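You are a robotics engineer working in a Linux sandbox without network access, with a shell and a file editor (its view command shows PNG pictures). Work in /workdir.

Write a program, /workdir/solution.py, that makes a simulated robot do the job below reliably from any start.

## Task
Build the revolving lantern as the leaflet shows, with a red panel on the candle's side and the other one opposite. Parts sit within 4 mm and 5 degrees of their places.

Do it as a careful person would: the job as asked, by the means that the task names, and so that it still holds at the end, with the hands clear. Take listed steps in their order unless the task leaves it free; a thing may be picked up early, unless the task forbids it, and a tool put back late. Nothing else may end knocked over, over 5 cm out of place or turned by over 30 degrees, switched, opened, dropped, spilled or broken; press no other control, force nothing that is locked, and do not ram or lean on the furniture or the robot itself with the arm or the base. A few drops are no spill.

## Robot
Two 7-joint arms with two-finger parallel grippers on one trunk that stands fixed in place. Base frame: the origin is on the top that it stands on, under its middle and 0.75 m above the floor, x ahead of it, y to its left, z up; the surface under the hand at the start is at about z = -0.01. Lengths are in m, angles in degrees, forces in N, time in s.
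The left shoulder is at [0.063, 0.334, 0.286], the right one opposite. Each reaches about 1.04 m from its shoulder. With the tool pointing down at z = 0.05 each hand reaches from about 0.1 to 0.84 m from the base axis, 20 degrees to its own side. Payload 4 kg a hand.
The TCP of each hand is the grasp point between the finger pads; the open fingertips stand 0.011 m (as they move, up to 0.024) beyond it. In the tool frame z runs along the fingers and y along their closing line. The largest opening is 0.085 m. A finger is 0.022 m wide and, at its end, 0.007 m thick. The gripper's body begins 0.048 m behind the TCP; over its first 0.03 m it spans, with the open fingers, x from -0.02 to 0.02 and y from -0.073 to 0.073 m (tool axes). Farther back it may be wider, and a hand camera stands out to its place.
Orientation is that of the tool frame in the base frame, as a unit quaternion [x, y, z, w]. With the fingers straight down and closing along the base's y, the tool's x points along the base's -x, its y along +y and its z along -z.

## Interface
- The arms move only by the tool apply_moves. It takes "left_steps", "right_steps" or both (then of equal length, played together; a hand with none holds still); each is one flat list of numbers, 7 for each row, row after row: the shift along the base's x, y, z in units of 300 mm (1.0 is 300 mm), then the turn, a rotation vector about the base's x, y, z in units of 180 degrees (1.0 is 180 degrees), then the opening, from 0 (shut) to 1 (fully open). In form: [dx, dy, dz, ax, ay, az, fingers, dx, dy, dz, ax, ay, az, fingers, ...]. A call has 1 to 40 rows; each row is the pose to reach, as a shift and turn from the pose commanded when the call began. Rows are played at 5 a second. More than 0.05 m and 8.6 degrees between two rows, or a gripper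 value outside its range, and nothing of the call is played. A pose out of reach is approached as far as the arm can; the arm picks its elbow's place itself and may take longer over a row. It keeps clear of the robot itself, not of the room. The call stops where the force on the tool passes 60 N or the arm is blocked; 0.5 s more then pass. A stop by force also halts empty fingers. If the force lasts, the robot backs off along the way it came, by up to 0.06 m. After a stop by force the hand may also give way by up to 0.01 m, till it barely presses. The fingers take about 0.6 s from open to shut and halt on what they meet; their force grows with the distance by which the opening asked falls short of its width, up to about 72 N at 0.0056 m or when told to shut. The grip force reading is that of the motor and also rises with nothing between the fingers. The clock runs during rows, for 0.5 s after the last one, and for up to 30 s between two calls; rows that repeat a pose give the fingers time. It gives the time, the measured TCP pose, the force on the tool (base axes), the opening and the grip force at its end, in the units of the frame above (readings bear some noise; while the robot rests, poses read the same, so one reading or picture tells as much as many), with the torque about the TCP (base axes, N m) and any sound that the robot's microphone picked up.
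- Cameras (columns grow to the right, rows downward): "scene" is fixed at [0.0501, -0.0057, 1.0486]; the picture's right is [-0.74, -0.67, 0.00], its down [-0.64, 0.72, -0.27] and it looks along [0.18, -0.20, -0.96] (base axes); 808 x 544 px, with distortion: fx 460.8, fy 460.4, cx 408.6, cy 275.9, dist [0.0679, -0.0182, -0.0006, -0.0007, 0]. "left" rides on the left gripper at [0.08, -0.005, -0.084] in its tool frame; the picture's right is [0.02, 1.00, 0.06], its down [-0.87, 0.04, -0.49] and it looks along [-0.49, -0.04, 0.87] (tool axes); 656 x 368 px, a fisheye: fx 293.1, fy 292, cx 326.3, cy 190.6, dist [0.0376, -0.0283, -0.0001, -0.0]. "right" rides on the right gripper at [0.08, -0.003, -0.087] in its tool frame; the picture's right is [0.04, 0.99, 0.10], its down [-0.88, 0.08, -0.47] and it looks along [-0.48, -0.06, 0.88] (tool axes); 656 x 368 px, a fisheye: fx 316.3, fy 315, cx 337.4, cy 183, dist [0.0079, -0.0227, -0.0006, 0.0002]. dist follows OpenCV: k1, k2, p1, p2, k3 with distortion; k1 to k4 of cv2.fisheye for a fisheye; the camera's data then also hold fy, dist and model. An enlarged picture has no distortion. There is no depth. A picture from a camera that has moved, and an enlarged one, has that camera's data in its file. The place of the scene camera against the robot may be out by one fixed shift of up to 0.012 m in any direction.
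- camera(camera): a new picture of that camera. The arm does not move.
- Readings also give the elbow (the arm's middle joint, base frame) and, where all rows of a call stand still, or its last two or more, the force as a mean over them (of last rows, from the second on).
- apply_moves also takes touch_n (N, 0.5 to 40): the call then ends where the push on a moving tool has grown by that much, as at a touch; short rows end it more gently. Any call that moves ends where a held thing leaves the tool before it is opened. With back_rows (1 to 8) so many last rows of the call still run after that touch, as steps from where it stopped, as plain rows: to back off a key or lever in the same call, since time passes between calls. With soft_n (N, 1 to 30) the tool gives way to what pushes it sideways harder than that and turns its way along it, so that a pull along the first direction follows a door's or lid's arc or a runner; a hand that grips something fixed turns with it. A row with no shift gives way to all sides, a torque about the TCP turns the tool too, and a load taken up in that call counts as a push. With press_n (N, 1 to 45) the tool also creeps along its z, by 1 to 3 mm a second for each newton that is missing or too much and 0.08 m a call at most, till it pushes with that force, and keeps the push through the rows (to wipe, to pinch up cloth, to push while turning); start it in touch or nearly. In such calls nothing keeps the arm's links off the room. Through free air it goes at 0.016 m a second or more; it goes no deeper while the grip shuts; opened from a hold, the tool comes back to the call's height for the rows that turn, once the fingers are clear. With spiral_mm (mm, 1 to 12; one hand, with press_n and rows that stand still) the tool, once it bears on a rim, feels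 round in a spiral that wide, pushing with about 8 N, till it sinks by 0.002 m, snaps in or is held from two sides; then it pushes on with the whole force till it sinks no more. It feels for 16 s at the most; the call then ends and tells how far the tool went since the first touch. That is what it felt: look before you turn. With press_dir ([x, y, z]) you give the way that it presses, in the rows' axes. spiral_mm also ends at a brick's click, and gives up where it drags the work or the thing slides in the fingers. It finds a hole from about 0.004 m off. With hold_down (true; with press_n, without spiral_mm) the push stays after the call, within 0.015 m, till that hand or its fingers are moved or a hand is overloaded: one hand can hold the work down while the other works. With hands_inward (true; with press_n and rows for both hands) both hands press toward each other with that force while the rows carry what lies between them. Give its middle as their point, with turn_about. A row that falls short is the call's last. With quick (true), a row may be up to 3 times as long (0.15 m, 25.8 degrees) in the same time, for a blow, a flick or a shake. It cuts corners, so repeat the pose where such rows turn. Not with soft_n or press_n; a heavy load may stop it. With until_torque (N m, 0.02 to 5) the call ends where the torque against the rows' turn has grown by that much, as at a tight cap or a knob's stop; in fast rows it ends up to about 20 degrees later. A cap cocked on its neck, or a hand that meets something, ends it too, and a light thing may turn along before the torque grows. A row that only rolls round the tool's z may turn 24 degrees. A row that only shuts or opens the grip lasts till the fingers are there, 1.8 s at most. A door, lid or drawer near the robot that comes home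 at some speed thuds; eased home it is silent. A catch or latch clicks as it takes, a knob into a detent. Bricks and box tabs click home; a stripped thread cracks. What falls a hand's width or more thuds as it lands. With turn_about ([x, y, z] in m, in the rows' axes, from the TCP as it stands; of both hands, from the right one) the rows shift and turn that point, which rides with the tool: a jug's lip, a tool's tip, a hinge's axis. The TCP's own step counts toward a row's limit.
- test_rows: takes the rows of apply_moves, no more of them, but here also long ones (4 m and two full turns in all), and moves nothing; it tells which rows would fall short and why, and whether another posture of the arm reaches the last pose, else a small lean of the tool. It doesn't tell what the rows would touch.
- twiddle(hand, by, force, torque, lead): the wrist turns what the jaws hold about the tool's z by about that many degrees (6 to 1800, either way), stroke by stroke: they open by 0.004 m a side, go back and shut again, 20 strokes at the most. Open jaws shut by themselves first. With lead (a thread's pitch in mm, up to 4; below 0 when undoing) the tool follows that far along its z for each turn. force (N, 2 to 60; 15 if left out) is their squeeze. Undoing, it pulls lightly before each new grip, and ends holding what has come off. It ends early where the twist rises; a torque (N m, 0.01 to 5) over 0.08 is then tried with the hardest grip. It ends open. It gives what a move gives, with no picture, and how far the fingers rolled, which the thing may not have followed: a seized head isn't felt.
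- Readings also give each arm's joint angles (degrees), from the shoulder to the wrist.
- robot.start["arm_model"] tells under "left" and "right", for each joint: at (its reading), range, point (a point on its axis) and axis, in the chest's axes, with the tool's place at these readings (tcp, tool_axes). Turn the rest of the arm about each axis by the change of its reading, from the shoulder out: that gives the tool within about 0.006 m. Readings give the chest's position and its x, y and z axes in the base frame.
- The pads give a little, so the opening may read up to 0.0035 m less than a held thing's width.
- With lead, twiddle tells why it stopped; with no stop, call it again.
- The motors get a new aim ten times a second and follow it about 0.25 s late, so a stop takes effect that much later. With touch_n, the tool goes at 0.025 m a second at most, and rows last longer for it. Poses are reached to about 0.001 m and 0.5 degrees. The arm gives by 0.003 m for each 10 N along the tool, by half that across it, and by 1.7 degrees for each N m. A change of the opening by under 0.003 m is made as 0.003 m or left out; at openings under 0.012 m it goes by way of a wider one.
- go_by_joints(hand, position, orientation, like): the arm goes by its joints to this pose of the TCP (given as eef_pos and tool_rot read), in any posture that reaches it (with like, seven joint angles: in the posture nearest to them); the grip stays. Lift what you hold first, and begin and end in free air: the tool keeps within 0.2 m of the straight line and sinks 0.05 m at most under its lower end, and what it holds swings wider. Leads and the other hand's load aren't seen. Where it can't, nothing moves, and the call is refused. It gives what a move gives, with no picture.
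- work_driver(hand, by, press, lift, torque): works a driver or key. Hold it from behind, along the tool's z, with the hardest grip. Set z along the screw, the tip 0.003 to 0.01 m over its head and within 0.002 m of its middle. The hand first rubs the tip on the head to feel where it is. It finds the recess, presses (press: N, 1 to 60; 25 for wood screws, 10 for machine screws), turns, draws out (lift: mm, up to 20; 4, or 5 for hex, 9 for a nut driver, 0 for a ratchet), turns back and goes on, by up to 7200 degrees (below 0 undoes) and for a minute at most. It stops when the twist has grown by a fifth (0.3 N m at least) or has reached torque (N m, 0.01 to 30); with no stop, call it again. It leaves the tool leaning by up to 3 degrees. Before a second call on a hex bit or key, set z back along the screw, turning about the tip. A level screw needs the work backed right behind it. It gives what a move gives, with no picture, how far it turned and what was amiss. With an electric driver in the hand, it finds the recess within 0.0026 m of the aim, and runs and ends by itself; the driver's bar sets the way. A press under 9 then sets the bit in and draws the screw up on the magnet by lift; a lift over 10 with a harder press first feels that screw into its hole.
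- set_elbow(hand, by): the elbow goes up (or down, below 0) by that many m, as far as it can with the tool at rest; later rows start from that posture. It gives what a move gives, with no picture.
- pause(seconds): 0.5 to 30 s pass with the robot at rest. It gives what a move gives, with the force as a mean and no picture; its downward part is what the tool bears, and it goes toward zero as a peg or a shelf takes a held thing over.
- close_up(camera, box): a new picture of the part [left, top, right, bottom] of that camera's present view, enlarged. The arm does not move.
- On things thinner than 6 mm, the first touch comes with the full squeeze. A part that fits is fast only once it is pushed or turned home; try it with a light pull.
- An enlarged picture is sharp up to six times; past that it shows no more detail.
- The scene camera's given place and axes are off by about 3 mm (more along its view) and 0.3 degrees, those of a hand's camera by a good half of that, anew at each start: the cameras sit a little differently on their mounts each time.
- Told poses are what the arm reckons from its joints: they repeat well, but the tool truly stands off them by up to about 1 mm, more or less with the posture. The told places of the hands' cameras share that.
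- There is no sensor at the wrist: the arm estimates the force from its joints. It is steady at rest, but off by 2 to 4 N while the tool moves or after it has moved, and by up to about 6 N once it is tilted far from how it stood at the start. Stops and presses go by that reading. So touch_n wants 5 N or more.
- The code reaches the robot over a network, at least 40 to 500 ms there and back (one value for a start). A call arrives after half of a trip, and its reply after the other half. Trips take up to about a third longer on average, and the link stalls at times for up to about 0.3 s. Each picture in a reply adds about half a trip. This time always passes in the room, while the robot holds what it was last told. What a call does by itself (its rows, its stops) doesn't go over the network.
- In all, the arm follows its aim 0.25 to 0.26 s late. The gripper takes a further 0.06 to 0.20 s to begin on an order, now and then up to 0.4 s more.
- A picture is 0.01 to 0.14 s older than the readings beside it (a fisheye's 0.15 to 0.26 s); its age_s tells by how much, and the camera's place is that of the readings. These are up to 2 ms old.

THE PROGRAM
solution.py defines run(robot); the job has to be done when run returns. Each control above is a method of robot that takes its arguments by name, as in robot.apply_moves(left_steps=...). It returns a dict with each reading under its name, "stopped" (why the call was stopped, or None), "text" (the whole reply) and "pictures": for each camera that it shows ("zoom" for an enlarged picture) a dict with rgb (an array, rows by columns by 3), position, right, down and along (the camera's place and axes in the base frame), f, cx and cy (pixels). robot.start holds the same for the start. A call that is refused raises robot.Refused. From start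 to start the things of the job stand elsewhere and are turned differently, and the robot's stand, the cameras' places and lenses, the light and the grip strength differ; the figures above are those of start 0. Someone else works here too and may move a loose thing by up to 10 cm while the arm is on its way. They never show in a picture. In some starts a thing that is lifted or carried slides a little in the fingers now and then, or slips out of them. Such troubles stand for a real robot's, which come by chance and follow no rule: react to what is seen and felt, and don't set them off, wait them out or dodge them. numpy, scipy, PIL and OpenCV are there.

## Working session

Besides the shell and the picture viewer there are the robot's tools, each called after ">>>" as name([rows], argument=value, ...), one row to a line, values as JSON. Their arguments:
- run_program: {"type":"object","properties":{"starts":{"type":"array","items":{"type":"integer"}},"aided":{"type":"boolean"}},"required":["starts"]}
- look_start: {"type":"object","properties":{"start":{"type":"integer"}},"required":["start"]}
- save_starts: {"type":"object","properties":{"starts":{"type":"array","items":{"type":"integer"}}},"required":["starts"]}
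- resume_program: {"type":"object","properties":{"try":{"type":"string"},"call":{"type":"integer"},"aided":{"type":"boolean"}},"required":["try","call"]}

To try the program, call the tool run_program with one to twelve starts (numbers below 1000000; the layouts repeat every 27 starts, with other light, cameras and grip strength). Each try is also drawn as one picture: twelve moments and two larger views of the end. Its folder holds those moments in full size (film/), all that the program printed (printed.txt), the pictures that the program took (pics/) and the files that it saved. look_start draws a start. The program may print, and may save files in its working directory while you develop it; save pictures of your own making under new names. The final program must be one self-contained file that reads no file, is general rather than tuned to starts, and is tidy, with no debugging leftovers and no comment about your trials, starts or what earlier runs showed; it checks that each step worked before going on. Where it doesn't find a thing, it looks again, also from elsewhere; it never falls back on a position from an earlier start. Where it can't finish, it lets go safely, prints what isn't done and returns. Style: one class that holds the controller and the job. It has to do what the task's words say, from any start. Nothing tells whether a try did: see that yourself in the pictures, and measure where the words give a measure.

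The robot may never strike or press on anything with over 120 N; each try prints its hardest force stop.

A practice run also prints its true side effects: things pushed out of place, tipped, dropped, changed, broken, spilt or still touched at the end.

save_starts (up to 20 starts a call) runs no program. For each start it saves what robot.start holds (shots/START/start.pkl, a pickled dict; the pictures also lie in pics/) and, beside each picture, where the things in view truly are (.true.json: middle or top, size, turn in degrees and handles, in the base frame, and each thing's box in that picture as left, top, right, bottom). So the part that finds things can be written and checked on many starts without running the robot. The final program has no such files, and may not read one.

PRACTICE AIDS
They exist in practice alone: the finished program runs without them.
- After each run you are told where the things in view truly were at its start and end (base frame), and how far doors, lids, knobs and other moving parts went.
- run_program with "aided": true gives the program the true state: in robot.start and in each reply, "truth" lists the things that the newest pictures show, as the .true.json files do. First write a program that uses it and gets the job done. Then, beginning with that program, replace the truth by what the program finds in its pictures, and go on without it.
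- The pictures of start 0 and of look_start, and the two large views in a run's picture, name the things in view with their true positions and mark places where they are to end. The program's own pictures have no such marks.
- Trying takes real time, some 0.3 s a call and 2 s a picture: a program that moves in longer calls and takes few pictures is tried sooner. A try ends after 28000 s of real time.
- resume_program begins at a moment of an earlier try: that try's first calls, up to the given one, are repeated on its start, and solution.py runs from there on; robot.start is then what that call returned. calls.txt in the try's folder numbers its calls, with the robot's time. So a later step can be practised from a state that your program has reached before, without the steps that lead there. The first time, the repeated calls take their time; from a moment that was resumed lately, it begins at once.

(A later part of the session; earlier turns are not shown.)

```bash
cd /workdir && cat dev/c_vision.py dev/d_arm.py
```

```text
# ---------------------------------------------------------------- pictures

WORK_AREA = ((-0.2, 0.68), (-0.92, 0.8))


def camera_pose(picture):
    pose = shift(*picture["position"])
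    pose[:3, :3] = Rotation.from_matrix(np.c_[picture["right"], picture["down"], picture["along"]]).as_matrix()
    return pose


def fisheye_pixels(lens, camera, points):
    """About where the points lie in the whole picture of a hand's camera."""
    local = apply(inverse(camera), points)
    angle = np.arctan2(np.hypot(local[:, 0], local[:, 1]), local[:, 2])
    return unit(local[:, :2]) * angle[:, None] * lens["f"] + (lens["cx"], lens["cy"])


def make_view(picture, camera):
    """An undistorted picture with its camera's pose."""
    image = cv2.GaussianBlur(picture["rgb"].astype(np.float32), (0, 0), 0.9)
    return {"image": image, "camera": camera, "f": picture["f"],
            "centre": np.array([picture["cx"], picture["cy"]])}


def project(view, points):
    local = apply(inverse(view["camera"]), points)
    return local[..., :2] / np.maximum(local[..., 2:], MM) * view["f"] + view["centre"]


def in_frame(view, pixels, margin=3):
    return ((pixels > margin) & (pixels < np.array(view["image"].shape[1::-1]) - 1 - margin)).all(-1)


def hidden(points, eye, solids, shrink=0.15 * MM):
    """Which points the solids hide from the eye; all in one frame."""
    start = points[:, None] - solids[:, :3]
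    ray = (eye - points)[:, None] + 1e-12
    half = solids[:, 3:6] - shrink
    ends = np.stack([(-half - start) / ray, (half - start) / ray])
    enter, leave = ends.min(0).max(-1), ends.max(0).min(-1)
    a = (ray[..., :2] ** 2).sum(-1)
    b = (ray[..., :2] * start[..., :2]).sum(-1)
    root = np.sqrt(np.maximum(b * b - a * ((start[..., :2] ** 2).sum(-1) - half[:, 0] ** 2), 0))
    is_round = solids[:, 6] > 0
    enter = np.where(is_round, np.maximum(enter, (-b - root) / a), enter)
    leave = np.where(is_round, np.minimum(leave, (-b + root) / a), leave)
    return (np.maximum(enter, 0) < np.minimum(leave, 1)).any(1)


def in_sight(points, eye, bodies):
    """Which points none of the bodies, pairs of solids and pose, hides from the eye."""
    seen = np.ones(len(points), bool)
    for solids, pose in bodies:
        back = inverse(pose)
        seen[seen] = ~hidden(apply(back, points[seen]), apply(back, eye), solids)
    return seen


def visible_edges(model, pose, eye, bodies=()):
    """Points and directions, in the base frame, of the model's edges and outlines as the eye sees them."""
    points, along, radius = model["edges"][:, :3], model["edges"][:, 3:6], model["edges"][:, 6:7]
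    to_eye = apply(inverse(pose), eye) - points
    to_eye -= (to_eye * along).sum(1, keepdims=True) * along
    sine = np.minimum(np.abs(radius) / np.linalg.norm(to_eye, axis=1, keepdims=True), 1)
    to_eye = unit(to_eye)
    points = points + np.abs(radius) * sine * to_eye + radius * np.sqrt(1 - sine ** 2) * np.cross(along, to_eye)
    points = apply(pose, points)
    seen = in_sight(points, eye, [(model["solids"], pose), *bodies])
    return points[seen], along[seen] @ pose[:3, :3].T


def edges_in_view(view, model, pose, bodies):
    """The visible edge points, with their pixels and their normals in the picture."""
    points, along = visible_edges(model, pose, view["camera"][:3, 3], bodies)
    pixels = project(view, points)
    tangent = project(view, points + 0.1 * MM * along) - pixels
    depth = apply(inverse(view["camera"]), points)[:, 2]
    keep = in_frame(view, pixels) & (np.linalg.norm(tangent, axis=1) * depth > 0.008 * MM * view["f"])
    return points[keep], pixels[keep], unit(tangent[keep])[:, ::-1] * (1, -1)


def rarity(normals):
    """Weights by which the few edges of a rare direction count against the many of a common one."""
    weights = (normals @ np.linalg.inv(normals.T @ normals / len(normals) + 0.06 * np.eye(2)) * normals).sum(1) ** 0.75
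    return weights / weights.sum()


def edge_maps(view, reach):
    """For eight directions, how near each pixel is to an edge of that direction: 1 on it, 0 at `reach` pixels."""
    if "edge_distance" not in view:
        dx = cv2.Sobel(view["image"], -1, 1, 0, scale=0.125)
        dy = cv2.Sobel(view["image"], -1, 0, 1, scale=0.125)
        xx, yy, xy = (dx * dx).sum(2), (dy * dy).sum(2), (dx * dy).sum(2)
        angle = 0.5 * np.arctan2(2 * xy, xx - yy)
        strength = np.sqrt(xx + yy)
        floor = max(2.0, 2.0 * np.percentile(strength, 40))
        crest = cv2.Canny((50 * strength * np.cos(angle)).astype(np.int16),
                          (50 * strength * np.sin(angle)).astype(np.int16),
                          50 * floor, 90 * floor, L2gradient=True) > 0
        view["edge_distance"] = np.stack([
            cv2.distanceTransform((~(crest & (np.abs(np.cos(angle - k * np.pi / 8)) > 0.94))).astype(np.uint8),
                                  cv2.DIST_L2, 3) for k in range(8)])
    return np.maximum(1 - view["edge_distance"] / reach, 0)


def slide(view, model, poses, bodies, radius, axes=((1, 0, 0), (0, 1, 0)), keep=3):
    """Shifts each pose over a grid along two axes; gives those whose edges lie best on the picture's."""
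    pixel = np.linalg.norm(apply(poses[0], bounds(model).mean(0)) - view["camera"][:3, 3]) / view["f"]
    pitch = max(1.5 * pixel, radius / 14)
    maps = edge_maps(view, 1.5 + 1.2 * pitch / pixel)
    ticks = pitch * np.arange(-np.ceil(radius / pitch), np.ceil(radius / pitch) + 1)
    offsets = np.array(list(itertools.product(ticks, ticks))) @ np.array(axes, float)
    found = []
    for pose in poses:
        points, _, normals = edges_in_view(view, model, pose, bodies)
        if len(points) < 10:
            continue
        some = np.searchsorted(np.cumsum(rarity(normals)), np.arange(0.0025, 1, 0.005))
        direction = np.rint(np.arctan2(normals[some, 1], normals[some, 0]) * 8 / np.pi).astype(int) % 8
        pixels = project(view, points[some] + offsets[:, None])
        inside = in_frame(view, pixels, 1)
        column, row = np.moveaxis(np.rint(pixels).astype(int) * inside[..., None], -1, 0)
        score = (maps[direction, row, column] * inside).mean(1).reshape(len(ticks), -1).astype(np.float32)
        for i in np.flatnonzero(score == cv2.dilate(score, np.ones((3, 3)))):
            found.append((score.flat[i], shift(*offsets[i]) @ pose))
    return [pose for _, pose in sorted(found, key=lambda pair: -pair[0])[:keep]]


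def edge_offsets(view, pixels, normals, reach):
    """For each edge point, the way along its normal to the likeliest edge of the picture, and a weight."""
    across = np.arange(-np.ceil(reach) - 2, np.ceil(reach) + 3)
    at = pixels[:, None] + across[:, None] * normals[:, None]
    profiles = np.stack([cv2.remap(view["image"], (at + aside * normals[:, None, ::-1] * (1, -1)).astype(np.float32),
                                   None, cv2.INTER_LINEAR, borderMode=cv2.BORDER_REPLICATE) for aside in (-1.5, 0, 1.5)])
    slope = np.linalg.norm((profiles[:, :, 2:] - profiles[:, :, :-2]).mean(0), axis=2) / 2
    before, here, after = slope[:, :-2], slope[:, 1:-1], slope[:, 2:]
    askew = np.linalg.norm(profiles[2] - profiles[0], axis=2)[:, 2:-2] / 3 / (here + 0.5)
    places = across[2:-2] + 0.5 * (after - before) / np.maximum(2 * here - before - after, 1e-6)
    crest = ((here >= before) & (here > after) & (here > 1.5)) * ramp(askew, 0.55, 0.3)
    merit = crest * np.sqrt(np.minimum(here, 25)) * np.exp(-1.5 * (across[2:-2] / reach) ** 2)
    best = np.arange(len(pixels)), merit.argmax(1)
    return np.where(crest[best], places[best], 0), crest[best] * ramp(here[best], 1.0, 5.0)


def fit(view, model, pose, bodies, spread, expected=None, reach=5.0):
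    """Fits the model's edges to the picture's, starting from `pose`.

    `spread` is how far shift (3), turn (3) and size (1) may be off the `expected` pose, as standard
    deviations or as a covariance. Gives the pose, the size against the model's, and the share of
    edge points that lie on an edge of the picture.
    """
    expected = pose if expected is None else expected
    spread = np.asarray(spread, float)
    stiffness = np.linalg.inv((np.diag(spread ** 2) if spread.ndim == 1 else spread) + 1e-12 * np.eye(7))
    axes, size, share = view["camera"][:3, :3], 1.0, 0.0
    for span in (*np.geomspace(max(reach, 2.5), 2.5, 4), 2.0, 2.0):
        points, pixels, normals = edges_in_view(view, scaled(model, size), pose, bodies)
        if len(points) < 10:
            return pose, size, 0.0
        offset, weight = edge_offsets(view, pixels, normals, span)
        local = apply(inverse(view["camera"]), points)
        push = np.c_[normals, -(normals * local[:, :2]).sum(1) / local[:, 2]] @ axes.T * view["f"] / local[:, 2:]
        arm = points - pose[:3, 3]
        jacobian = np.c_[push, np.cross(arm, push), (arm * push).sum(1)]
        drift = np.r_[step_between(expected, pose), np.log(size)]
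        step = np.zeros(7)
        for width in np.geomspace(span / 2, max(span / 6, 0.5), 5):
            trust = 0.5 * weight / (1 + ((offset - jacobian @ step) / width) ** 2) ** 2
            step = np.linalg.solve(jacobian.T @ (trust[:, None] * jacobian) + stiffness,
                                   jacobian.T @ (trust * offset) - stiffness @ drift)
        pose, size = nudged(pose, step[:6]), size * np.exp(step[6])
        share = rarity(normals) @ (np.minimum(2 * weight, 1) * ramp(np.abs(offset - jacobian @ step), 1.6, 0.6))
    return pose, size, share


def match(view, model, poses, bodies, spread, radius, axes=((1, 0, 0), (0, 1, 0))):
    """The best fit within `radius` of one of the poses; the first of them is the expected one."""
    starts = itertools.product([poses[0], *slide(view, model, poses, bodies, radius, axes)], (4, 12))
    return max((fit(view, model, start, bodies, spread, poses[0], reach) for start, reach in starts), key=lambda result: result[2])


def colour_maps(view):
    """How much each pixel looks like TABLE, WARM, RED, GOLD and WHITE."""
    if "colours" not in view:
        red, green, blue = np.moveaxis(view["image"] + 3, -1, 0)
        warmth = np.log(2 * red / (green + blue))
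        warmth -= np.median(warmth[warmth <= max(-0.12, np.percentile(warmth, 20))])
        redness = (red - green) / np.maximum(red - np.minimum(green, blue), 1)
        lustre = red / cv2.medianBlur(np.minimum(red, 255).astype(np.uint8), 61)
        view["colours"] = [ramp(warmth, 0.26, 0.14), ramp(warmth, 0.25, 0.4),
                           ramp(warmth, 0.35, 0.55) * ramp(redness, 0.53, 0.68),
                           ramp(warmth, 0.28, 0.42) * ramp(redness, 0.7, 0.55),
                           ramp(lustre, 1.15, 1.4) * ramp(np.minimum(green, blue) / red, 0.68, 0.78)]
    return view["colours"]


def colour_peaks(view, probes, poses, keep=3, pitch=4 * MM):
    """Shifts each pose over the work area; gives (score, pose) where the probes' colours match best."""
    cells = np.dstack(np.meshgrid(*(np.arange(low, high, pitch) for low, high in WORK_AREA), [0.0], indexing="ij"))
    best, chosen, levels = np.zeros(cells.shape[:2], np.float32), np.zeros(cells.shape[:2], int), {}
    for index, pose in enumerate(poses):
        sums = np.zeros((2, *best.shape), np.float32)
        steps = np.rint(apply(pose, probes[:, :3]) / pitch).astype(int)
        for (i, j, k), colour in zip(steps, probes[:, 3].astype(int)):
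            if (k, colour) not in levels:
                pixels = project(view, cells + (0, 0, k * pitch)).astype(np.float32)
                levels[k, colour] = cv2.remap(colour_maps(view)[colour], pixels, None, cv2.INTER_LINEAR, borderValue=0.5)
            sums[min(colour, 1)] += np.roll(levels[k, colour], (-i, -j), (0, 1))
        score = sums.prod(0) / np.bincount(probes[:, 3] != TABLE).prod()
        chosen[score > best] = index
        best = np.maximum(best, score)
    peaks = []
    for _ in range(keep):
        cell = np.unravel_index(cv2.blur(best, (3, 3)).argmax(), best.shape)
        peaks.append((best[cell], shift(*cells[cell]) @ poses[chosen[cell]]))
        best[np.linalg.norm(cells - cells[cell], axis=2) < 0.025] = 0
    return peaks


# ---------------------------------------------------------------- the arms

SIDES = {"left": 1, "right": -1}
SHOULDERS = {hand: np.array([0.06, 0.33 * side, 0.286]) for hand, side in SIDES.items()}
UPPER_ARM, FOREARM, WRIST = 0.4208, 0.3144, 0.3095
JOINT_SIGNS = {"left": np.array([-1, 1, 1, 1, 1, 1, 1]), "right": np.array([1, 1, -1, 1, -1, 1, -1])}
JOINT_RANGE = np.array([(-175, -126, -175, 12, -175, -117, -175), (175, 126, 175, 145, 175, 117, 175)]) * DEG
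FULL_OPENING = 0.085
DOWN = turn("y", np.pi)
SIGHT_LINE = turn("y", -15 * DEG)       # in the tool frame, the middle of what the fingers leave free to see

# The arms' columns and the camera mast; and the back of the table, where the leaflet leans.
STAND = (make_solids(*(cylinder(radius, low, 340, 60, y) for y in (330, -330) for radius, low in ((58, 0), (74, 220))),
                     box(85, 52, 0, 135, -20), box(85, 30, 0, 300, -70), box(185, 35, 0, 1000, -220)), np.eye(4))
BACK = (make_solids(*(box(300, 900, 0, top, 700 + 0.7 * top) for top in range(60, 301, 40))), np.eye(4))


def posture(hand, tool):
    """The joint angles for a tool pose, with the elbow straight up."""
    wrist = tool[:3, 3] - WRIST * tool[:3, 2] - SHOULDERS[hand]
    span = np.linalg.norm(wrist)
    bend = np.arccos(np.clip((span ** 2 - UPPER_ARM ** 2 - FOREARM ** 2) / (2 * UPPER_ARM * FOREARM), -1, 1))
    swing = np.arctan2(wrist[1], wrist[0])
    stoop = np.arccos(wrist[2] / span) - np.arctan2(FOREARM * np.sin(bend), UPPER_ARM + FOREARM * np.cos(bend))
    rest = (turn("z", swing) @ turn("y", stoop + bend)).T @ tool @ turn("z", np.pi)
    return np.array([swing, stoop, 0, bend, np.arctan2(rest[1, 2], rest[0, 2]), lean(rest),
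                     np.arctan2(rest[2, 1], -rest[2, 0])])


def links(hand, joints):
    """The poses of elbow, wrist and tool for these joint angles."""
    turns = [turn(axis, angle) for axis, angle in zip("zyzyzyz", joints)]
    elbow = shift(*SHOULDERS[hand]) @ turns[0] @ turns[1] @ turns[2] @ shift(z=UPPER_ARM)
    wrist = elbow @ turns[3] @ shift(z=FOREARM)
    return elbow, wrist, wrist @ turns[4] @ turns[5] @ turns[6] @ turn("z", np.pi) @ shift(z=WRIST)


def strain(hand, tool):
    """0 for a pose that the arm takes with ease, more near the ends of its joints, infinite out of reach."""
    joints = posture(hand, tool)
    margin = np.minimum(joints - JOINT_RANGE[0], JOINT_RANGE[1] - joints)
    return np.inf if margin.min() < 2.5 * DEG else (ramp(margin, np.array([40, 20, 20, 14, 40, 14, 40]) * DEG, 0) ** 2).sum()


def fingertips(opening):
    """How far the fingertips stand beyond the TCP."""
    return (24 - 13 * (opening / FULL_OPENING) ** 2.3) * MM


def finger_solids(opening):
    """What the fingers hide from the hand's camera, in the tool frame."""
    half, tip = opening / 2 / MM, fingertips(opening) / MM
    return make_solids(
        *(box(11.5, 4, tip - 38, tip, y=side * (half + 4)) for side in (1, -1)),
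        *(box(8, 4, tip - 38, tip - 5, y=side * (half + 10)) for side in (1, -1)),
        *(box(19, 22, tip - 90, tip - 36, y=side * (half + 22)) for side in (1, -1)))


def arm_balls(hand, tool, opening):
    """Balls (x, y, z, radius) that stand for the gripper and its arm."""
    half, tip = opening / 2 / MM, fingertips(opening) / MM
    finger = [(x, half + 4, tip - 3.5 - 7.5 * k, 4) for x in (-7.5, 0, 7.5) for k in range(5)]
    finger += [(0, half + 7, tip - z, 6.5) for z in (14, 23, 32)] + [(0, 16, -64, 18), (60, 22, -156, 28)]
    finger += [(x, y, z, 12) for x in (-7, 7) for y, z in
               (*np.linspace((half + 10, tip - 46), (49 + 0.28 * half, -64), 4), (46, -82))]
    body = [(81, 0, -101, 23), (-45, 0, -104, 21), *((0, 0, -z, 44) for z in range(115, 320, 40))]
    balls = np.vstack([finger, np.array(finger) * (1, -1, 1, 1), body]) * MM
    elbow, wrist, _ = links(hand, posture(hand, tool))
    limbs = np.vstack([np.linspace(wrist[:3, 3], elbow[:3, 3], 7), np.linspace(elbow[:3, 3], SHOULDERS[hand], 9)[1:6]])
    return np.vstack([np.c_[apply(tool, balls[:, :3]), balls[:, 3]], np.c_[limbs, np.full(len(limbs), 0.058)]])


def clearance(balls, bodies):
    """The least distance between the balls and the bodies; below 0 where they overlap."""
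    least = np.inf
    for solids, pose in bodies:
        away = np.abs(apply(inverse(pose), balls[:, :3])[:, None] - solids[:, :3])
        is_round = solids[:, 6] > 0
        away[:, is_round, 0], away[:, is_round, 1] = np.hypot(away[:, is_round, 0], away[:, is_round, 1]), 0
        away -= solids[:, 3:6]
        distance = np.linalg.norm(np.maximum(away, 0), axis=2) + np.minimum(away.max(2), 0)
        least = min(least, (distance - balls[:, 3:]).min())
    return least


def gap(balls, others):
    return (np.linalg.norm(balls[:, None, :3] - others[:, :3], axis=2) - balls[:, 3:] - others[:, 3]).min()


def grips(kind, size, upright):
    """The tool poses, in a part's frame, in which it can be held, each with a cost.

    The tool may lean about the fingers' closing line, which brings near and far places into reach,
    and lets it stand up a part that lies.
    """
    handling = HANDLING[kind]
    for tilt in np.array([0, 12, -12, 24, -24, 36, -36, 46, -46, 54, -54] if upright else [36, -36, 46, -46, 56, -56]) * DEG:
        aside = (10 if upright else -3) * MM * np.sin(tilt)
        height = handling.pad_end * size + 11 * MM * abs(np.sin(tilt)) - aside * np.sin(tilt)
        grip = shift(z=height) @ DOWN @ turn("y", tilt) @ shift(aside, 0, -fingertips(handling.width * size))
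        cost = 3 * (tilt - 7 * DEG) ** 2
        yield cost, grip
        if kind == "panel" and tilt:
            yield cost + 1, shift(np.sign(tilt) * 17 * MM) @ grip
        if kind == "crown":
            yield from ((cost, turn("z", yaw * DEG) @ grip) for yaw in (30, 60))
```

```bash
cd /workdir && sed -n 1,420p dev/e_job.py
```

```text
# ---------------------------------------------------------------- the job

FREE_AIR = 0.2          # over the table, above every part
SURVEY = ((0.23, 0.42), (0.23, 0.14), (0.23, -0.14), (0.23, -0.42))
SECOND_SURVEY = tuple((x, y) for y in (-0.66, -0.4, -0.13, 0.13, 0.4, 0.62) for x in (0.1, 0.4))
PECKS = ((0, 0), (0.8, 0), (-0.8, 0), (0, 0.7), (0, -0.7), (1.6, 0), (-1.6, 0),      # mm beside a seat
         (1, 0.8), (-1, 0.8), (-1, -0.8), (1, -0.8), (2.4, 0), (-2.4, 0))
GOOD_SHARE = 0.45       # of a model's edge points, for a thing to count as seen


def kind_of(name):
    """Things that are alike bear a number: "post 3" is a post, and "red panel 1" a panel."""
    return name.split()[-2] if name[-1].isdigit() else name


class LanternBuilder:
    """Controls the two arms and builds the lantern.

    `things` tells for each name its kind, its holder (None for the table, a hand, or another
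    thing) and its pose in that holder's frame; a lost part is left out. A step that did not work raises RuntimeError.
    """

    def __init__(self, robot):
        self.robot = robot
        self.readings = dict(robot.start)
        self.aim = {hand: self.tool(hand) for hand in HANDS}
        self.opening = {hand: FULL_OPENING for hand in HANDS}
        self.lens = {hand: robot.start["pictures"][hand] for hand in HANDS}
        self.told_mount = {hand: inverse(self.aim[hand]) @ camera_pose(self.lens[hand]) for hand in HANDS}
        self.mount = dict(self.told_mount)
        self.rest = {hand: shift(0.28, 0.62 * side, 0.36) @ turn("z", np.pi) @ DOWN for hand, side in SIDES.items()}
        self.size = 1.0
        self.table = -0.006
        self.things = {}
        self.last_seen = {}
        self.sorted_racks = set()

    # ---- what is known

    def tool(self, hand):
        pose = shift(*self.readings[f"{hand}_eef_pos"])
        pose[:3, :3] = Rotation.from_quat(self.readings[f"{hand}_tool_rot"]).as_matrix()
        return pose

    def width(self, hand):
        return max(self.readings[f"{hand}_gripper_width"], 0.0)

    def note(self, name, holder, pose):
        self.things[name] = SimpleNamespace(kind=kind_of(name), holder=holder, pose=pose, first_pose=pose)

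    def lose(self, name, trouble):
        self.last_seen[name] = self.where(name)
        del self.things[name]
        raise RuntimeError(trouble)

    def held_by(self, holder):
        return [name for name, thing in self.things.items() if thing.holder == holder]

    def where(self, name):
        if name is None or name in HANDS:
            return self.aim.get(name, np.eye(4))
        return self.where(self.things[name].holder) @ self.things[name].pose

    def model(self, kind):
        return scaled(MODELS[kind], self.size)

    def whole(self, name):
        """The model of a thing with all that stands in it; what stands loosely in a rack only hides the rack's edges."""
        own = model = self.model(kind_of(name))
        parts = [(part.kind, part.pose) for part in map(self.things.get, self.held_by(name))]
        if name not in self.sorted_racks:
            parts += [(name.split()[0], seat) for seat in self.rack_seats(name)]
        for kind, pose in parts:
            model = joined(model, self.model(kind), pose)
        return model if name == "base" else {**model, "edges": own["edges"]}

    def seat(self, x, y, z, yaw=0.0):
        """A pose given in the models' millimetres, turned about the holder's middle."""
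        return turn("z", yaw) @ shift(*np.array([x, y, z]) * MM * self.size)

    def bodies(self, *but):
        """The solids of all things but the named ones and what these hold."""
        return [(self.model(thing.kind)["solids"], self.where(name)) for name, thing in self.things.items()
                if name not in but and thing.holder not in but]

    def screens(self, hand, *but):
        """All that may stand in the way of a hand's camera."""
        return [(finger_solids(self.width(hand)), self.aim[hand]), *self.bodies(*but)]

    def load(self, hand):
        """The corners of what the hand holds, in the tool frame."""
        return np.vstack([np.zeros((0, 3)), *(apply(self.things[name].pose, bounds(self.whole(name)))
                                              for name in self.held_by(hand))])

    # ---- planning

    def way_out(self, tool, load, *but):
        """The poses that lift fingers and load into free air: straight up, and then away from an arm's column if one is near."""
        lowest = apply(tool, np.vstack([load, (0, 0, fingertips(0))]))[:, 2].min()
        free = shift(z=max(0.0, self.table + FREE_AIR - lowest)) @ tool
        away = min(((tool[:3, 3] - shoulder) * (1, 1, 0) for shoulder in SHOULDERS.values()), key=np.linalg.norm)
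        if np.linalg.norm(away) > 0.145:
            return [free]
        heights = np.arange(self.table + FREE_AIR, self.table, -0.01)
        bodies = [(solids + (0, 0, 0, 0.11, 0.11, 0, 0), pose) for solids, pose in self.bodies(*HANDS, *but)]
        top = next((z for z in heights if clearance(np.array([[*tool[:2, 3], z, 0.02]]), bodies) < 0), self.table + 0.02)
        return [shift(z=max(0.0, top - lowest)) @ tool, shift(*(0.15 * unit(away) - away)) @ free]

    def raised(self, hand, tool):
        return self.way_out(tool, self.load(hand))[-1]

    def obstacles(self, *but):
        return [*self.bodies(*but), STAND, (np.array([box(2, 2, -1, 0)]), shift(z=self.table))]

    def cost(self, hand, tools, opening, obstacles, other_arm=None):
        """How awkward these tool poses are for the arm; infinite if it can't take one of them."""
        total = sum(strain(hand, tool) for tool in tools)
        if np.isinf(total):
            return total
        if other_arm is None:
            other_arm = arm_balls(OTHER[hand], self.rest[OTHER[hand]], FULL_OPENING)
        for tool in tools:
            balls = arm_balls(hand, tool, opening)
            room = min(clearance(balls, obstacles), gap(balls, other_arm) - 0.015)
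            total += 8 * ramp(room, 0.025, 0) ** 2 + 30 * max(0.0, -clearance(balls, [BACK])) if room > 0 else np.inf
        return total / len(tools)

    def best_turn(self, hand, name, pose, grip):
        """Of the turns in which a part at this pose looks the same, the easiest for this grip: (cost, turn)."""
        kind, obstacles = self.things[name].kind, self.obstacles(name)
        handling, load = HANDLING[kind], apply(inverse(grip), bounds(self.model(kind)))
        options = []
        for angle in np.arange(handling.symmetry) * 2 * np.pi / handling.symmetry:
            low = pose @ turn("z", angle) @ grip
            tools = [low, shift(z=0.03) @ low, *self.way_out(low, load, name)]
            options.append((self.cost(hand, tools, self.loose_opening(kind), obstacles), angle))
        cost, angle = min(options)
        return cost, turn("z", angle)

    def loose_opening(self, kind):
        return HANDLING[kind].width * self.size + 0.016

    def plan_grips(self, name, goal):
        """The ways to take a part and set it down at the goal, the easiest first: (cost, hand, grip)."""
        kind, plans = self.things[name].kind, []
        for hand, (cost, grip) in itertools.product(HANDS, grips(kind, self.size, lean(self.where(name)) < 45 * DEG)):
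            taking, spin = self.best_turn(hand, name, self.where(name), grip)
            if np.isfinite(taking):
                plans.append((cost + taking + self.best_turn(hand, name, goal, grip)[0], hand, spin @ grip))
        plans = sorted((plan for plan in plans if np.isfinite(plan[0])), key=lambda plan: plan[0])
        if not plans:
            raise RuntimeError(f"no hand can carry the {name} to its place")
        return plans

    # ---- moving

    def play(self, hand, steps, **options):
        """Plays rows of shifts (m) and turns (rad); gives why the call was stopped, if it was."""
        steps = np.array(steps, float)
        rows = np.c_[steps[:, :3] / 0.3, steps[:, 3:] / np.pi, np.full(len(steps), self.opening[hand] / FULL_OPENING)]
        self.readings.update(self.robot.apply_moves(**{f"{hand}_steps": rows.ravel().tolist()}, **options))
        return self.readings["stopped"]

    def is_at(self, hand, pose):
        miss = step_between(pose, self.tool(hand))
        return np.linalg.norm(miss[:3]) < 5 * MM and np.linalg.norm(miss[3:]) < 2 * DEG

    def move(self, hand, goal, stride=0.03, **options):
        """Goes straight to a pose; tells whether it got there."""
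        start = self.aim[hand]
        step = step_between(start, goal)
        length, angle = np.linalg.norm(step[:3]), np.linalg.norm(step[3:])
        if length < 0.1 * MM and angle < 0.05 * DEG:
            return True
        count = min(40, int(np.ceil(max(length / stride, angle / (6 * DEG)))))
        stopped = self.play(hand, np.outer(np.arange(1, count + 1) / count, step), **options)
        way = (self.tool(hand)[:3, 3] - start[:3, 3]) @ step[:3] / max(length, MM) ** 2 if stopped else 1
        reached = nudged(start, step * np.clip(way, 0, 1))
        self.aim[hand] = reached if self.is_at(hand, reached) else self.tool(hand)
        return not stopped and self.is_at(hand, goal)

    def feel_down(self, hand, goal, stride=4 * MM):
        """Sinks toward a pose until something is met; gives the height that is left."""
        self.move(hand, goal, stride, touch_n=8)
        return self.tool(hand)[2, 3] - goal[2, 3]

    def set_fingers(self, hand, opening):
        if opening != self.opening[hand]:
            self.opening[hand] = opening
            self.play(hand, np.zeros((3, 6)))

    def check_load(self, hand):
        for name in self.held_by(hand):
            width = HANDLING[self.things[name].kind].width * self.size
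            if not max(MM, width - 4 * MM) < self.width(hand) < width + 2.5 * MM:
                self.lose(name, f"the {name} slipped out of the {hand} hand")

    def go(self, hand, goal, stride=0.03):
        """A straight move that has to arrive, with its load."""
        arrived = self.move(hand, goal, stride)
        self.check_load(hand)
        if not arrived:
            raise RuntimeError(f"the {hand} hand did not get where it was sent")

    def swing(self, hand, goal):
        """Goes to a pose by the joints, or straight where the arm finds no such way."""
        try:
            self.readings.update(self.robot.go_by_joints(
                hand=hand, position=goal[:3, 3].tolist(), orientation=Rotation.from_matrix(goal[:3, :3]).as_quat().tolist(),
                like=(posture(hand, goal) * JOINT_SIGNS[hand] / DEG).tolist()))
            self.aim[hand] = goal if self.is_at(hand, goal) else self.tool(hand)
            self.check_load(hand)
        except self.robot.Refused as reason:
            print(f"going straight instead: {reason}")
        self.go(hand, goal)

    def route_cost(self, hand, route):
        """How near the arm and its load come to the stand, the leaflet and the other arm, going by the joints."""
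        other_arm = arm_balls(OTHER[hand], self.aim[OTHER[hand]], self.width(OTHER[hand]))
        load, worst = self.load(hand), 0.0
        for start, end in zip(route, route[1:]):
            for joints in np.linspace(posture(hand, start), posture(hand, end), 12):
                tool = links(hand, joints)[2]
                balls = np.vstack([arm_balls(hand, tool, self.width(hand)), np.c_[apply(tool, load), np.zeros(len(load))]])
                worst = max(worst, 0.03 - min(clearance(balls, [STAND, BACK, *self.bodies(hand)]), gap(balls, other_arm)))
        return worst + 0.003 * len(route)

    def travel(self, hand, goal, alone=True):
        """Goes up into free air and across to above the goal; the other arm first makes room."""
        if alone:
            self.park(OTHER[hand])
        for pose in self.way_out(self.aim[hand], self.load(hand)):
            self.go(hand, pose)
        start, end = self.aim[hand], self.raised(hand, goal)
        if self.is_at(hand, end):
            return self.go(hand, end)
        routes = [[start, end]]
        halfway = links(hand, (posture(hand, start) + posture(hand, end)) / 2)[2]
        outward = (halfway[:3, 3] - SHOULDERS[hand]) * (1, 1, 0)
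        for detour in ((0, 0, 0.08), 0.28 * unit(outward) - outward + (0, 0, 0.04), (0.1, 0, 0.04)):
            if np.isfinite(strain(hand, shift(*detour) @ halfway)):
                routes.append([start, shift(*detour) @ halfway, end])
        for pose in min(routes, key=lambda route: self.route_cost(hand, route))[1:]:
            self.swing(hand, pose)

    def park(self, hand):
        if not self.is_at(hand, self.raised(hand, self.rest[hand])):
            self.travel(hand, self.rest[hand], alone=False)

    # ---- looking

    def snap(self, hand, points):
        """An enlarged picture that takes in these points, as far as the camera sees them."""
        lens = self.lens[hand]
        frame = np.array(lens["rgb"].shape[1::-1])
        camera = self.aim[hand] @ self.mount[hand]
        pixels = np.clip(fisheye_pixels(lens, camera, points), 0, frame)
        least = max(55, 0.05 * lens["f"] / np.linalg.norm(points.mean(0) - camera[:3, 3]))
        middle, half = (pixels.min(0) + pixels.max(0)) / 2, np.maximum(np.ptp(pixels, axis=0) / 2 + 16, least)
        corners = np.clip([middle - half, middle + half], 0, frame)
        self.readings.update(self.robot.pause(seconds=0.5))
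        picture = self.robot.close_up(camera=hand, box=[int(value) for value in corners.ravel()])["pictures"]["zoom"]
        tool = camera_pose(picture) @ inverse(self.told_mount[hand])
        return {**make_view(picture, tool @ self.mount[hand]), "hand": hand, "tool": tool,
                "fingers": (finger_solids(self.width(hand)), tool)}

    def snap_things(self, hand, *names):
        return self.snap(hand, np.vstack([apply(self.where(name), self.model(thing.kind)["edges"][:, :3])
                                          for name, thing in self.things.items() if name in names or thing.holder in names]))

    def calibrate(self, hand):
        """Finds where the camera truly sits on the hand, from the open finger pads."""
        self.set_fingers(hand, FULL_OPENING)
        view = self.snap(hand, apply(self.aim[hand], bounds(PADS)))
        tool = view["tool"]
        poses = [tool @ shift(-depth, 0, depth) for depth in (0, 2 * MM, -2 * MM)]
        pads, _, share = match(view, PADS, poses, [], [2 * MM] * 3 + [0] * 4, 5 * MM,
                               np.array([(0.7, 0, 0.7), (0, 1, 0)]) @ tool[:3, :3].T)
        if share > 0.6:
            self.mount[hand] = inverse(pads) @ tool @ self.mount[hand]
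        return share > 0.6

    def viewpoint(self, sights, distances):
        """Picks a hand and one of the sights, poses whose z points at the eye; gives the tool pose for each distance."""
        options, obstacles = [], self.obstacles(*HANDS)
        for hand, (rank, sight) in itertools.product(HANDS, enumerate(sights)):
            eye = shift(*self.mount[hand][:3, 3]) @ SIGHT_LINE
            tools = [self.raised(hand, sight @ DOWN @ shift(z=-distance) @ inverse(eye)) for distance in distances]
            way = np.abs(posture(hand, tools[0]) - posture(hand, self.aim[hand])).max()
            idle = self.is_at(hand, self.rest[hand])
            options.append((self.cost(hand, tools, self.width(hand), obstacles) + 0.1 * way + 0.2 * idle + 0.01 * rank,
                            hand, tools))
        cost, hand, tools = min(options, key=lambda option: option[0])
        return (hand, tools) if np.isfinite(cost) else (None, [])

    def overview(self, x, y):
        """A wide picture of the table round a spot, in a list; the list is empty if no hand gets there."""
        spot = shift(x, y, self.table)
        for distance, rolls, slants in ((0.58, (90, -90), (0,)), (0.52, (90, -90, 70, -70, 110, -110), (0, 10)),
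                                        (0.45, range(0, 360, 30), (0, 20, -20))):
            hand, tools = self.viewpoint([spot @ turn("y", slant * DEG) @ turn("z", roll * DEG)
                                          for slant in slants for roll in rolls], [distance])
            if hand:
                self.travel(hand, tools[0])
                return [self.snap(hand, apply(spot, rectangle(330, 210, 0, pitch=100)[:, :3] * MM))]
        return []

    def rack_seats(self, name):
        return {"post rack": [self.seat(x, 0, DECK) for x in range(-100, 101, 50)],
                "panel rack": [self.seat(0, y, 4) for y in range(-60, 61, 40)]}.get(name, [])

    def locate(self, name, views):
        """Looks for a thing that rests on the table, anywhere in these pictures; tells whether it is there."""
        model, found = self.whole(name), []
        sizes = (1,) if "base" in self.things else (0.94, 0.97, 1, 1.03, 1.06)
        for way in STANCES.get(kind_of(name), ()):
            turns = [shift(z=self.table) @ turn("z", yaw * DEG) for yaw in range(0, max(way.period, 1), 6)]
            peaks = [(*peak, view) for view in views for peak in colour_peaks(view, way.probes * (*[self.size] * 3, 1), turns)]
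            spread = [0.02, 0.02, 0, 0, 0, 0.2 * bool(way.period), 0.005 * len(sizes)]
            for colour, place, view in sorted(peaks, key=lambda peak: -peak[0])[:5]:
                poses = [place @ turn("z", yaw * DEG) @ way.pose
                         for yaw in ((0, 3, -3, 6, -6, 9, -9, 12, -12) if way.period else (0,))]
                for size in sizes if colour > 0.55 else ():
                    pose, _, share = match(view, scaled(model, size), poses, [view["fingers"]], spread, 0.02)
                    found.append((share * colour, pose))
        merit, pose = max(found, key=lambda pair: pair[0], default=(0, None))
        if merit > 0.42:
            self.note(name, None, pose)
        return merit > 0.42

    def search(self, name, views=()):
        """Finds a loose thing: in the pictures at hand, else from above its last place, else from all round."""
        last = self.where(name) if name in self.things else self.last_seen.get(name)
        spots = SECOND_SURVEY if last is None else (last[:2, 3], *SURVEY, *SECOND_SURVEY)
        if not (self.locate(name, views) or any(self.locate(name, self.overview(*spot)) for spot in spots)):
            raise LookupError(f"the {name} is nowhere to be seen")

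    def refit(self, view, name, radius):
        """Updates the pose of a loose thing that should be within `radius` of its place; tells whether it is."""
        last = self.where(name)
        twist = 0 if name in ("candle", "drum") and lean(last) < 45 * DEG else 5 * radius
        spread = [radius / 2, radius / 2, 0.7 * MM, 0.2 * DEG, 0.2 * DEG, twist, 0.004]
        poses = [nudged(last, np.array([0, 0, 0, 0, 0, yaw * twist])) for yaw in ((0, 0.5, -0.5) if twist else (0,))]
        pose, _, share = match(view, self.whole(name), poses, self.screens(view["hand"], name), spread, radius)
        if share > GOOD_SHARE:
            self.note(name, None, nudged(last, step_between(last, pose) * (1, 1, 0, 0, 0, 1)))
        return share > GOOD_SHARE

    def inspect(self, name, slants, distances):
        """Close pictures of a loose thing, from a slant toward its y axis and from each of the distances."""
        middle = self.where(name) @ shift(z=0.04)
        hand, tools = self.viewpoint([middle @ turn("x", slant * DEG) @ turn("z", roll * DEG)
                                      for slant in slants for roll in range(0, 360, 30)], distances)
        if not hand:
            raise RuntimeError(f"no hand gets a view of the {name}")
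        self.travel(hand, tools[0])
        views = []
        for tool in tools:
            self.go(hand, tool)
            views.append(self.snap(hand, apply(self.where(name), 1.1 * bounds(self.whole(name)))))
        return views

    def measure_base(self):
        """Finds the cup's side, and from two distances the size of the parts and the height of the table."""
        spread, rows, eyes, sides = [0.01, 0.01, 0, 0.3 * DEG, 0.3 * DEG, 0.1, 0.05], [], [], []
        for view in self.inspect("base", (0, 12, -12, 24, -24), (0.47, 0.28)):
            starts = [(size, self.where("base")) for size in np.arange(0.9, 1.11, 0.02)]
            for radius in (0.012, 0.002):
                fits = [(*match(view, scaled(MODELS["base"], size), [pose], [view["fingers"]], spread, radius), size)
                        for size, pose in starts]
                pose, factor, share, size = max(fits, key=lambda result: result[2])
                starts = [(size * factor, pose @ turn("z", yaw * DEG)) for yaw in (0, 90, 180, 270)]
            if share < 0.6:
                raise RuntimeError("the base is not where it was")
            eyes.append(view["camera"][:3, 3])
            rows.append(np.c_[np.eye(3), (eyes[-1] - pose[:3, 3]) / (size * factor)])
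            sides.append(pose[:3, 0])
        solution, misfit = np.linalg.lstsq(np.vstack(rows), np.concatenate(eyes), rcond=None)[:2]
        if misfit.sum() > (3 * MM) ** 2 or sides[0] @ sides[1] < 0.9:
            raise RuntimeError("the two pictures of the base do not agree")
        self.table, self.size = solution[2:]
        self.note("base", None, shift(*solution[:3]) @ turn("z", heading(pose)))

    def read_post_rack(self):
        """Tells the spindle from the posts; they are numbered from the robot's left to its right."""
        view, = self.inspect("post rack", (22, -22, 10, -10), (0.36,))
        if not self.locate("post rack", [view]):
            raise RuntimeError("the post rack is not where it was")
        rack = self.where("post rack")
        seats = sorted(self.rack_seats("post rack"), key=lambda seat: -(rack @ seat)[1, 3])
        spread = [MM, MM, 0, DEG, DEG, 4 * DEG, 0]
        likeness = {kind: np.array([fit(view, self.model(kind), rack @ seat, self.screens(view["hand"]), spread)[2]
                                    for seat in seats]) for kind in ("post", "spindle")}
        self.note("spindle", "post rack", seats.pop(np.argmax(likeness["spindle"] - likeness["post"])))
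        for number, seat in enumerate(seats, 1):
            self.note(f"post {number}", "post rack", seat)
        self.sorted_racks.add("post rack")

    def read_panel_rack(self):
        """Tells the two red panels from the two yellow ones."""
        view, = self.inspect("panel rack", (30, -30, 20, -20), (0.36,))
        if not self.locate("panel rack", [view]):
            raise RuntimeError("the panel rack is not where it was")
        rack, seats, greens = self.where("panel rack"), self.rack_seats("panel rack"), []
        screens = [*self.screens(view["hand"]), (self.whole("panel rack")["solids"], rack)]
        paper = np.array(list(itertools.product((-36, -31, -26, 26, 31, 36), (-2, 2), range(20, 94, 4)))) * MM * self.size
        for seat in seats:
            points = apply(rack @ seat, paper)
            pixels = project(view, points[in_sight(points, view["camera"][:3, 3], screens)])
            column, row = np.rint(pixels[in_frame(view, pixels)]).astype(int).T
            if len(row) < 10:
                raise RuntimeError("the panels are not in view")
            greens.append(np.median(view["image"][row, column, 1] / (view["image"][row, column, 0] + 1)))
        for rank, index in enumerate(np.argsort(greens)):
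            self.note(f"{'red' if rank < 2 else 'yellow'} panel {rank % 2 + 1}", "panel rack", seats[index])
        self.sorted_racks.add("panel rack")

    def survey(self):
        for hand in HANDS:
            self.park(hand)
```

```bash
cd /workdir && sed -n 421,900p dev/e_job.py
```

```text
            self.calibrate(hand)
        views = [view for spot in SURVEY for view in self.overview(*spot)]
        for name, examine in (("base", self.measure_base), ("panel rack", self.read_panel_rack),
                              ("post rack", self.read_post_rack), ("crown", None), ("drum", None), ("candle", None)):
            self.search(name, views)
            if examine:
                self.persist(examine, lambda: self.search(name))

    def fit_held(self, view, name):
        """Updates how a part sits in the fingers; it counts as slid or swung only where that fits clearly better."""
        tool, thing, fits = view["tool"], self.things[name], []
        pads, taken = tool @ shift(z=0.012), tool @ thing.first_pose
        lever = np.eye(7)
        lever[3:6, 3:6] = tool[:3, :3]
        lever[:3, 3:6] = np.cross(tool[:3, :3].T, taken[:3, 3] - pads[:3, 3]).T
        wobble = (2 if thing.kind == "crown" else 0.8) * DEG
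        for doubt, slip, swing in ((0, 0.8 * MM, 0.25 * DEG), (0.04, 8 * MM, 0.25 * DEG), (0.08, 8 * MM, 4 * DEG)):
            spread = lever @ np.diag(np.array([0.5 * MM, 0.5 * MM, slip, wobble, swing, wobble, 0.01]) ** 2) @ lever.T
            turns = itertools.product((0, 0.7, -0.7, 1.5, -1.5, 2.5, -2.5), (0, 1.5, -1.5)) if swing > DEG else [(0, 0)]
            poses = [shift(z=-drop * slip) @ pads @ turn("y", y * swing) @ turn("x", x * wobble) @ inverse(pads) @ taken
                     for y, x in turns for drop in (0, 0.7, 1.4, 2.1, -0.7)]
            pose, _, share = match(view, self.model(thing.kind), poses, self.screens(view["hand"], name), spread, 0.4 * slip,
                                   [(0, 0, 1), np.cross(tool[:3, 1], (0, 0, 1))])
            fits.append((share - doubt, pose))
        share, pose = max(fits, key=lambda pair: pair[0])
        if share > GOOD_SHARE:
            thing.pose = inverse(tool) @ pose

    def fit_seated(self, view, name):
        """The pose of a part that should stand in its holder; if it isn't seen there, it is lost."""
        thing = self.things[name]
        spread = [MM, MM, MM, 1.5 * DEG, 1.5 * DEG, 3 * DEG * (HANDLING[thing.kind].symmetry <= 4), 0.006]
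        poses = [self.where(name) @ turn("x", angle * DEG) for angle in (0, 1, -1, 2, -2)]
        pose, _, share = match(view, self.model(thing.kind), poses, self.screens(view["hand"], name), spread, 3 * MM)
        if share < GOOD_SHARE:
            self.lose(name, f"the {name} does not stand in the {thing.holder}")
        return pose

    def vantage(self, hand, name, goal):
        """The nearest pose in free air over the goal from which fingers and load leave a thing in view."""
        above, lens, options = self.raised(hand, goal), self.lens[hand], []
        model, obstacles = self.whole(name), self.obstacles(hand)
        for x, y in itertools.product((0, 0.07, -0.07, 0.14, -0.14, 0.21, -0.21), repeat=2):
            tool = shift(x, y) @ above
            camera = tool @ self.mount[hand]
            points, _ = visible_edges(model, self.where(name), camera[:3, 3])
            screens = [(finger_solids(self.width(hand)), tool),
                       *((self.whole(part)["solids"], tool @ self.things[part].pose) for part in self.held_by(hand))]
            pixels = fisheye_pixels(lens, camera, points)
            seen = in_sight(points, camera[:3, 3], screens) & in_frame({"image": lens["rgb"]}, pixels)
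            options.append((np.hypot(x, y) - min(seen.mean(), 0.55), tool))
        for _, tool in sorted(options, key=lambda option: option[0]):
            if np.isfinite(self.cost(hand, [tool], self.width(hand), obstacles)):
                return tool
        return above

    def approach(self, hand, name, goal, hover):
        """Brings the hand to `hover` over goal(), a tool pose that depends on the named thing and on the load.

        Both are looked at from free air and again from close by; gives the last picture.
        """
        self.travel(hand, self.vantage(hand, name, goal()))
        for radius in (0.015, 0.003):
            view = self.snap_things(hand, name, *self.held_by(hand))
            for part in self.held_by(hand):
                self.fit_held(view, part)
            if not self.refit(view, name, radius):
                self.search(name)
                raise RuntimeError(f"the {name} was not where it had been")
            for pose in self.way_out(shift(z=hover) @ goal(), self.load(hand))[::-1] if radius > 0.01 else ():
                self.go(hand, pose)
            self.go(hand, shift(z=hover) @ goal())
        return view

    # ---- taking and setting down

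    def grasp(self, hand, name, grip):
        """Shuts the fingers on a part where it stands."""
        thing = self.things[name]
        top = bounds(self.model(thing.kind))[:, 2].max() - HANDLING[thing.kind].pad_end * self.size
        self.set_fingers(hand, self.loose_opening(thing.kind))
        view = self.approach(hand, thing.holder or name, lambda: self.where(name) @ grip, top + 0.015)
        pose = self.fit_seated(view, name) if thing.holder else self.where(name)
        self.go(hand, shift(z=top + 0.008) @ pose @ grip)
        if self.feel_down(hand, pose @ grip) > 2 * MM:
            raise RuntimeError(f"the fingers met something on the way to the {name}")
        self.set_fingers(hand, 0.0)
        if abs(self.width(hand) - HANDLING[thing.kind].width * self.size) > 2 * MM:
            raise RuntimeError(f"the fingers did not shut on the {name} as they should")
        self.note(name, hand, inverse(self.aim[hand]) @ pose)

    def rack_follows(self, hand, seat):
        """Lifts the gripped part a little and tells whether the post rack comes along; if so, sets it back."""
        low, rack, lift = self.aim[hand], self.where("post rack"), 0.01
        self.go(hand, shift(z=lift) @ low, 3 * MM)
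        view = self.snap_things(hand, "post rack")
        poses = [rack, *(shift(z=lift) @ rack @ seat @ turn("y", angle * DEG) @ inverse(seat) for angle in (0, 1.3, -1.3, 2.6, -2.6))]
        fits = [fit(view, self.whole("post rack"), pose, self.screens(hand, "post rack"),
                    [2 * MM, 2 * MM, 2 * MM, DEG, DEG, 2 * DEG, 0], reach=8) for pose in poses]
        pose = max(fits, key=lambda result: result[2])[0]
        follows = (pose @ seat - rack @ seat)[2, 3] > 0.4 * lift
        if follows:
            self.feel_down(hand, low, 2 * MM)
        return follows

    def plan_bracing(self, name, plans):
        """Picks a grip on a tight part, and a pose in which the other hand's shut fingers bear on the rack beside it."""
        rack, x = self.where("post rack"), self.things[name].pose[0, 3] / (MM * self.size)
        spots = [rack @ self.seat(at, 0, DECK) for at in (x - 75, x + 75) if abs(at) < 110]
        obstacles, options = self.obstacles("post rack") + [(self.whole(part)["solids"], self.where(part))
                                                            for part in self.held_by("post rack")], []
        for cost, hand, grip in plans:
            puller = np.vstack([arm_balls(hand, shift(z=up) @ self.where(name) @ grip, 0.035) for up in (0, 0.05, 0.1)])
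            for spot, yaw, tilt in itertools.product(spots, range(0, 360, 30), (35, -35, 45, -45)):
                brace = (spot @ turn("z", yaw * DEG) @ DOWN @ turn("y", tilt * DEG)
                         @ shift(np.sign(tilt) * 9 * MM, 0, 1.5 * MM - fingertips(0)))
                tools = [brace @ shift(z=-back) for back in (0, 0.1, 0.24)]
                options.append((cost + self.cost(OTHER[hand], tools, 0, obstacles, puller), hand, grip, brace))
        cost, hand, grip, brace = min(options, key=lambda option: option[0])
        if np.isinf(cost):
            raise RuntimeError("the two hands find no room at the post rack")
        return hand, grip, brace

    def draw_out(self, hand, name, brace):
        """Draws a tight part out of the rack with a steady pull, while the other hand holds the rack down."""
        helper, start = OTHER[hand], self.tool(hand)[2, 3]
        self.set_fingers(helper, 0.0)
        self.travel(helper, brace @ shift(z=-0.24), alone=False)
        standoff = self.aim[helper]
        try:
            self.go(helper, shift(z=0.012) @ brace)
            if abs(self.feel_down(helper, shift(z=-0.008) @ brace, 2 * MM) - 0.008) > 0.006:
                raise RuntimeError("the helping hand missed the post rack")
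            self.play(helper, np.zeros((8, 6)), press_n=30, press_dir=[0, 0, -1], hold_down=True)
            self.aim[helper] = self.tool(helper)
            pull = float(np.clip(0.4 * self.readings[f"{hand}_gripper_force"], 8, 18))
            for _ in range(90):
                self.play(hand, np.zeros((40, 6)), press_n=pull, press_dir=[0, 0, 1])
                self.aim[hand] = self.tool(hand)
                self.check_load(hand)
                if self.aim[hand][2, 3] > start + 0.03:
                    return
            raise RuntimeError(f"the {name} does not come out of the rack")
        finally:
            self.move(helper, shift(z=0.012) @ self.aim[helper], 4 * MM)
            self.move(helper, standoff)
            self.park(helper)

    def take(self, name, goal):
        """Picks a part up so that it can be set down at the goal; gives the hand that holds it."""
        source, plans = self.things[name], self.plan_grips(name, goal)
        _, hand, grip = plans[0]
        self.grasp(hand, name, grip)
        if source.holder == "post rack" and self.rack_follows(hand, source.pose):
            self.set_fingers(hand, self.loose_opening(source.kind))
            self.things[name] = source
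            hand, grip, brace = self.plan_bracing(name, plans)
            self.grasp(hand, name, grip)
            self.draw_out(hand, name, brace)
        self.go(hand, shift(z=0.025) @ self.aim[hand], 6 * MM)
        return hand

    def feel_in(self, hand, goal, guided):
        """Lowers the load to the goal; where it lands on a rim, lifts it and tries close by. Gives the height that is left."""
        across = unit(goal[:3, 1] * (1, 1, 0))
        for x, y in PECKS:
            aside = shift(*MM * (x * np.cross(across, (0, 0, 1)) + y * across)) @ goal
            if x or y:
                self.go(hand, shift(z=4 * MM) @ self.aim[hand])
                self.go(hand, shift(z=(self.aim[hand] - goal)[2, 3]) @ aside)
            left = self.feel_down(hand, aside, 2.5 * MM)
            if left < guided:
                break
        return left

    def insert(self, hand, name, holder, seat):
        """Lowers the held part into its seat, lets go, and checks that it sits there."""
        thing, handling = self.things[name], HANDLING[kind_of(name)]
        spin = self.best_turn(hand, name, self.where(holder) @ seat, inverse(thing.pose))[1]

        def goal():
            return self.where(holder) @ seat @ spin @ inverse(thing.pose)

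        self.approach(hand, holder, goal, handling.entry * self.size + 0.012)
        left = self.feel_in(hand, shift(z=-0.7 * MM) @ goal(), handling.guided)
        self.check_load(hand)
        if left > handling.guided:
            raise RuntimeError(f"the {name} stopped {left / MM:.0f} mm short of its seat")
        self.set_fingers(hand, self.loose_opening(thing.kind))
        self.note(name, holder, seat)
        self.go(hand, shift(z=0.06) @ self.aim[hand], 0.015)
        view = self.snap_things(hand, holder)
        self.refit(view, holder, 0.004)
        self.fit_seated(view, name)

    def persist(self, action, remedy, tries=6):
        """Does an action; where it did not work, applies the remedy and does it again."""
        for attempt in range(1, tries + 1):
            try:
                return action()
            except RuntimeError as trouble:
                if attempt == tries:
                    raise
                print(f"{trouble}; trying again")
                remedy()

    def recover(self, name, seats):
        """Looks for a lost part: in the seats, pairs of holder and pose, that it may have fallen into, then on the table."""
        for holder, seat in seats:
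            view, = self.inspect(holder, (22, -22, 10, -10), (0.36,))
            if not self.refit(view, holder, 0.015):
                self.search(holder)
                raise RuntimeError(f"the {holder} was not where it had been")
            self.note(name, holder, seat)
            last_seen = self.last_seen[name]
            try:
                self.fit_seated(view, name)
                return
            except RuntimeError:
                self.last_seen[name] = last_seen
        self.search(name)

    def build_in(self, name, seat):
        home = self.things[name]

        def carry():
            if name not in self.things:
                self.recover(name, [(home.holder, home.pose), ("base", seat)][not home.holder:])
            holder = self.things[name].holder
            if holder != "base":
                self.insert(holder if holder in HANDS else self.take(name, self.where("base") @ seat), name, "base", seat)

        def remedy():
            for hand in HANDS:
                if not self.held_by(hand) and self.opening[hand] == 0:
                    self.set_fingers(hand, self.width(hand) + 0.016)

        self.persist(carry, remedy)

    def steps(self):
        """The leaflet's steps, as pairs of a part and its seat on the base."""
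        yield "candle", self.seat(CUP, 0, DECK)
        yield "spindle", self.seat(0, 0, DECK)
        yield "drum", self.seat(0, 0, DECK + 33.5)
        corners = sorted((self.seat(i * CORNER, j * CORNER, DECK) for i, j in QUADRANTS),
                         key=lambda seat: np.linalg.norm((self.where("base") @ seat)[:3, 3] - SHOULDERS["right"]))
        for number, seat in enumerate(corners, 1):
            yield f"post {number}", seat
        sides = {"yellow panel 1": 0, "yellow panel 2": 180, "red panel 1": -90, "red panel 2": 90}
        for name in sorted(sides, key=lambda name: -np.linalg.norm(self.where(name)[:3, 3] - SHOULDERS["right"])):
            yield name, self.seat(0, CORNER, DECK, sides[name] * DEG)
        yield "crown", self.seat(0, 0, DECK + 110)

    def run(self):
        self.survey()
        for name, seat in self.steps():
            self.build_in(name, seat)
        for hand in HANDS:
            self.park(hand)


def run(robot):
    LanternBuilder(robot).run()
```

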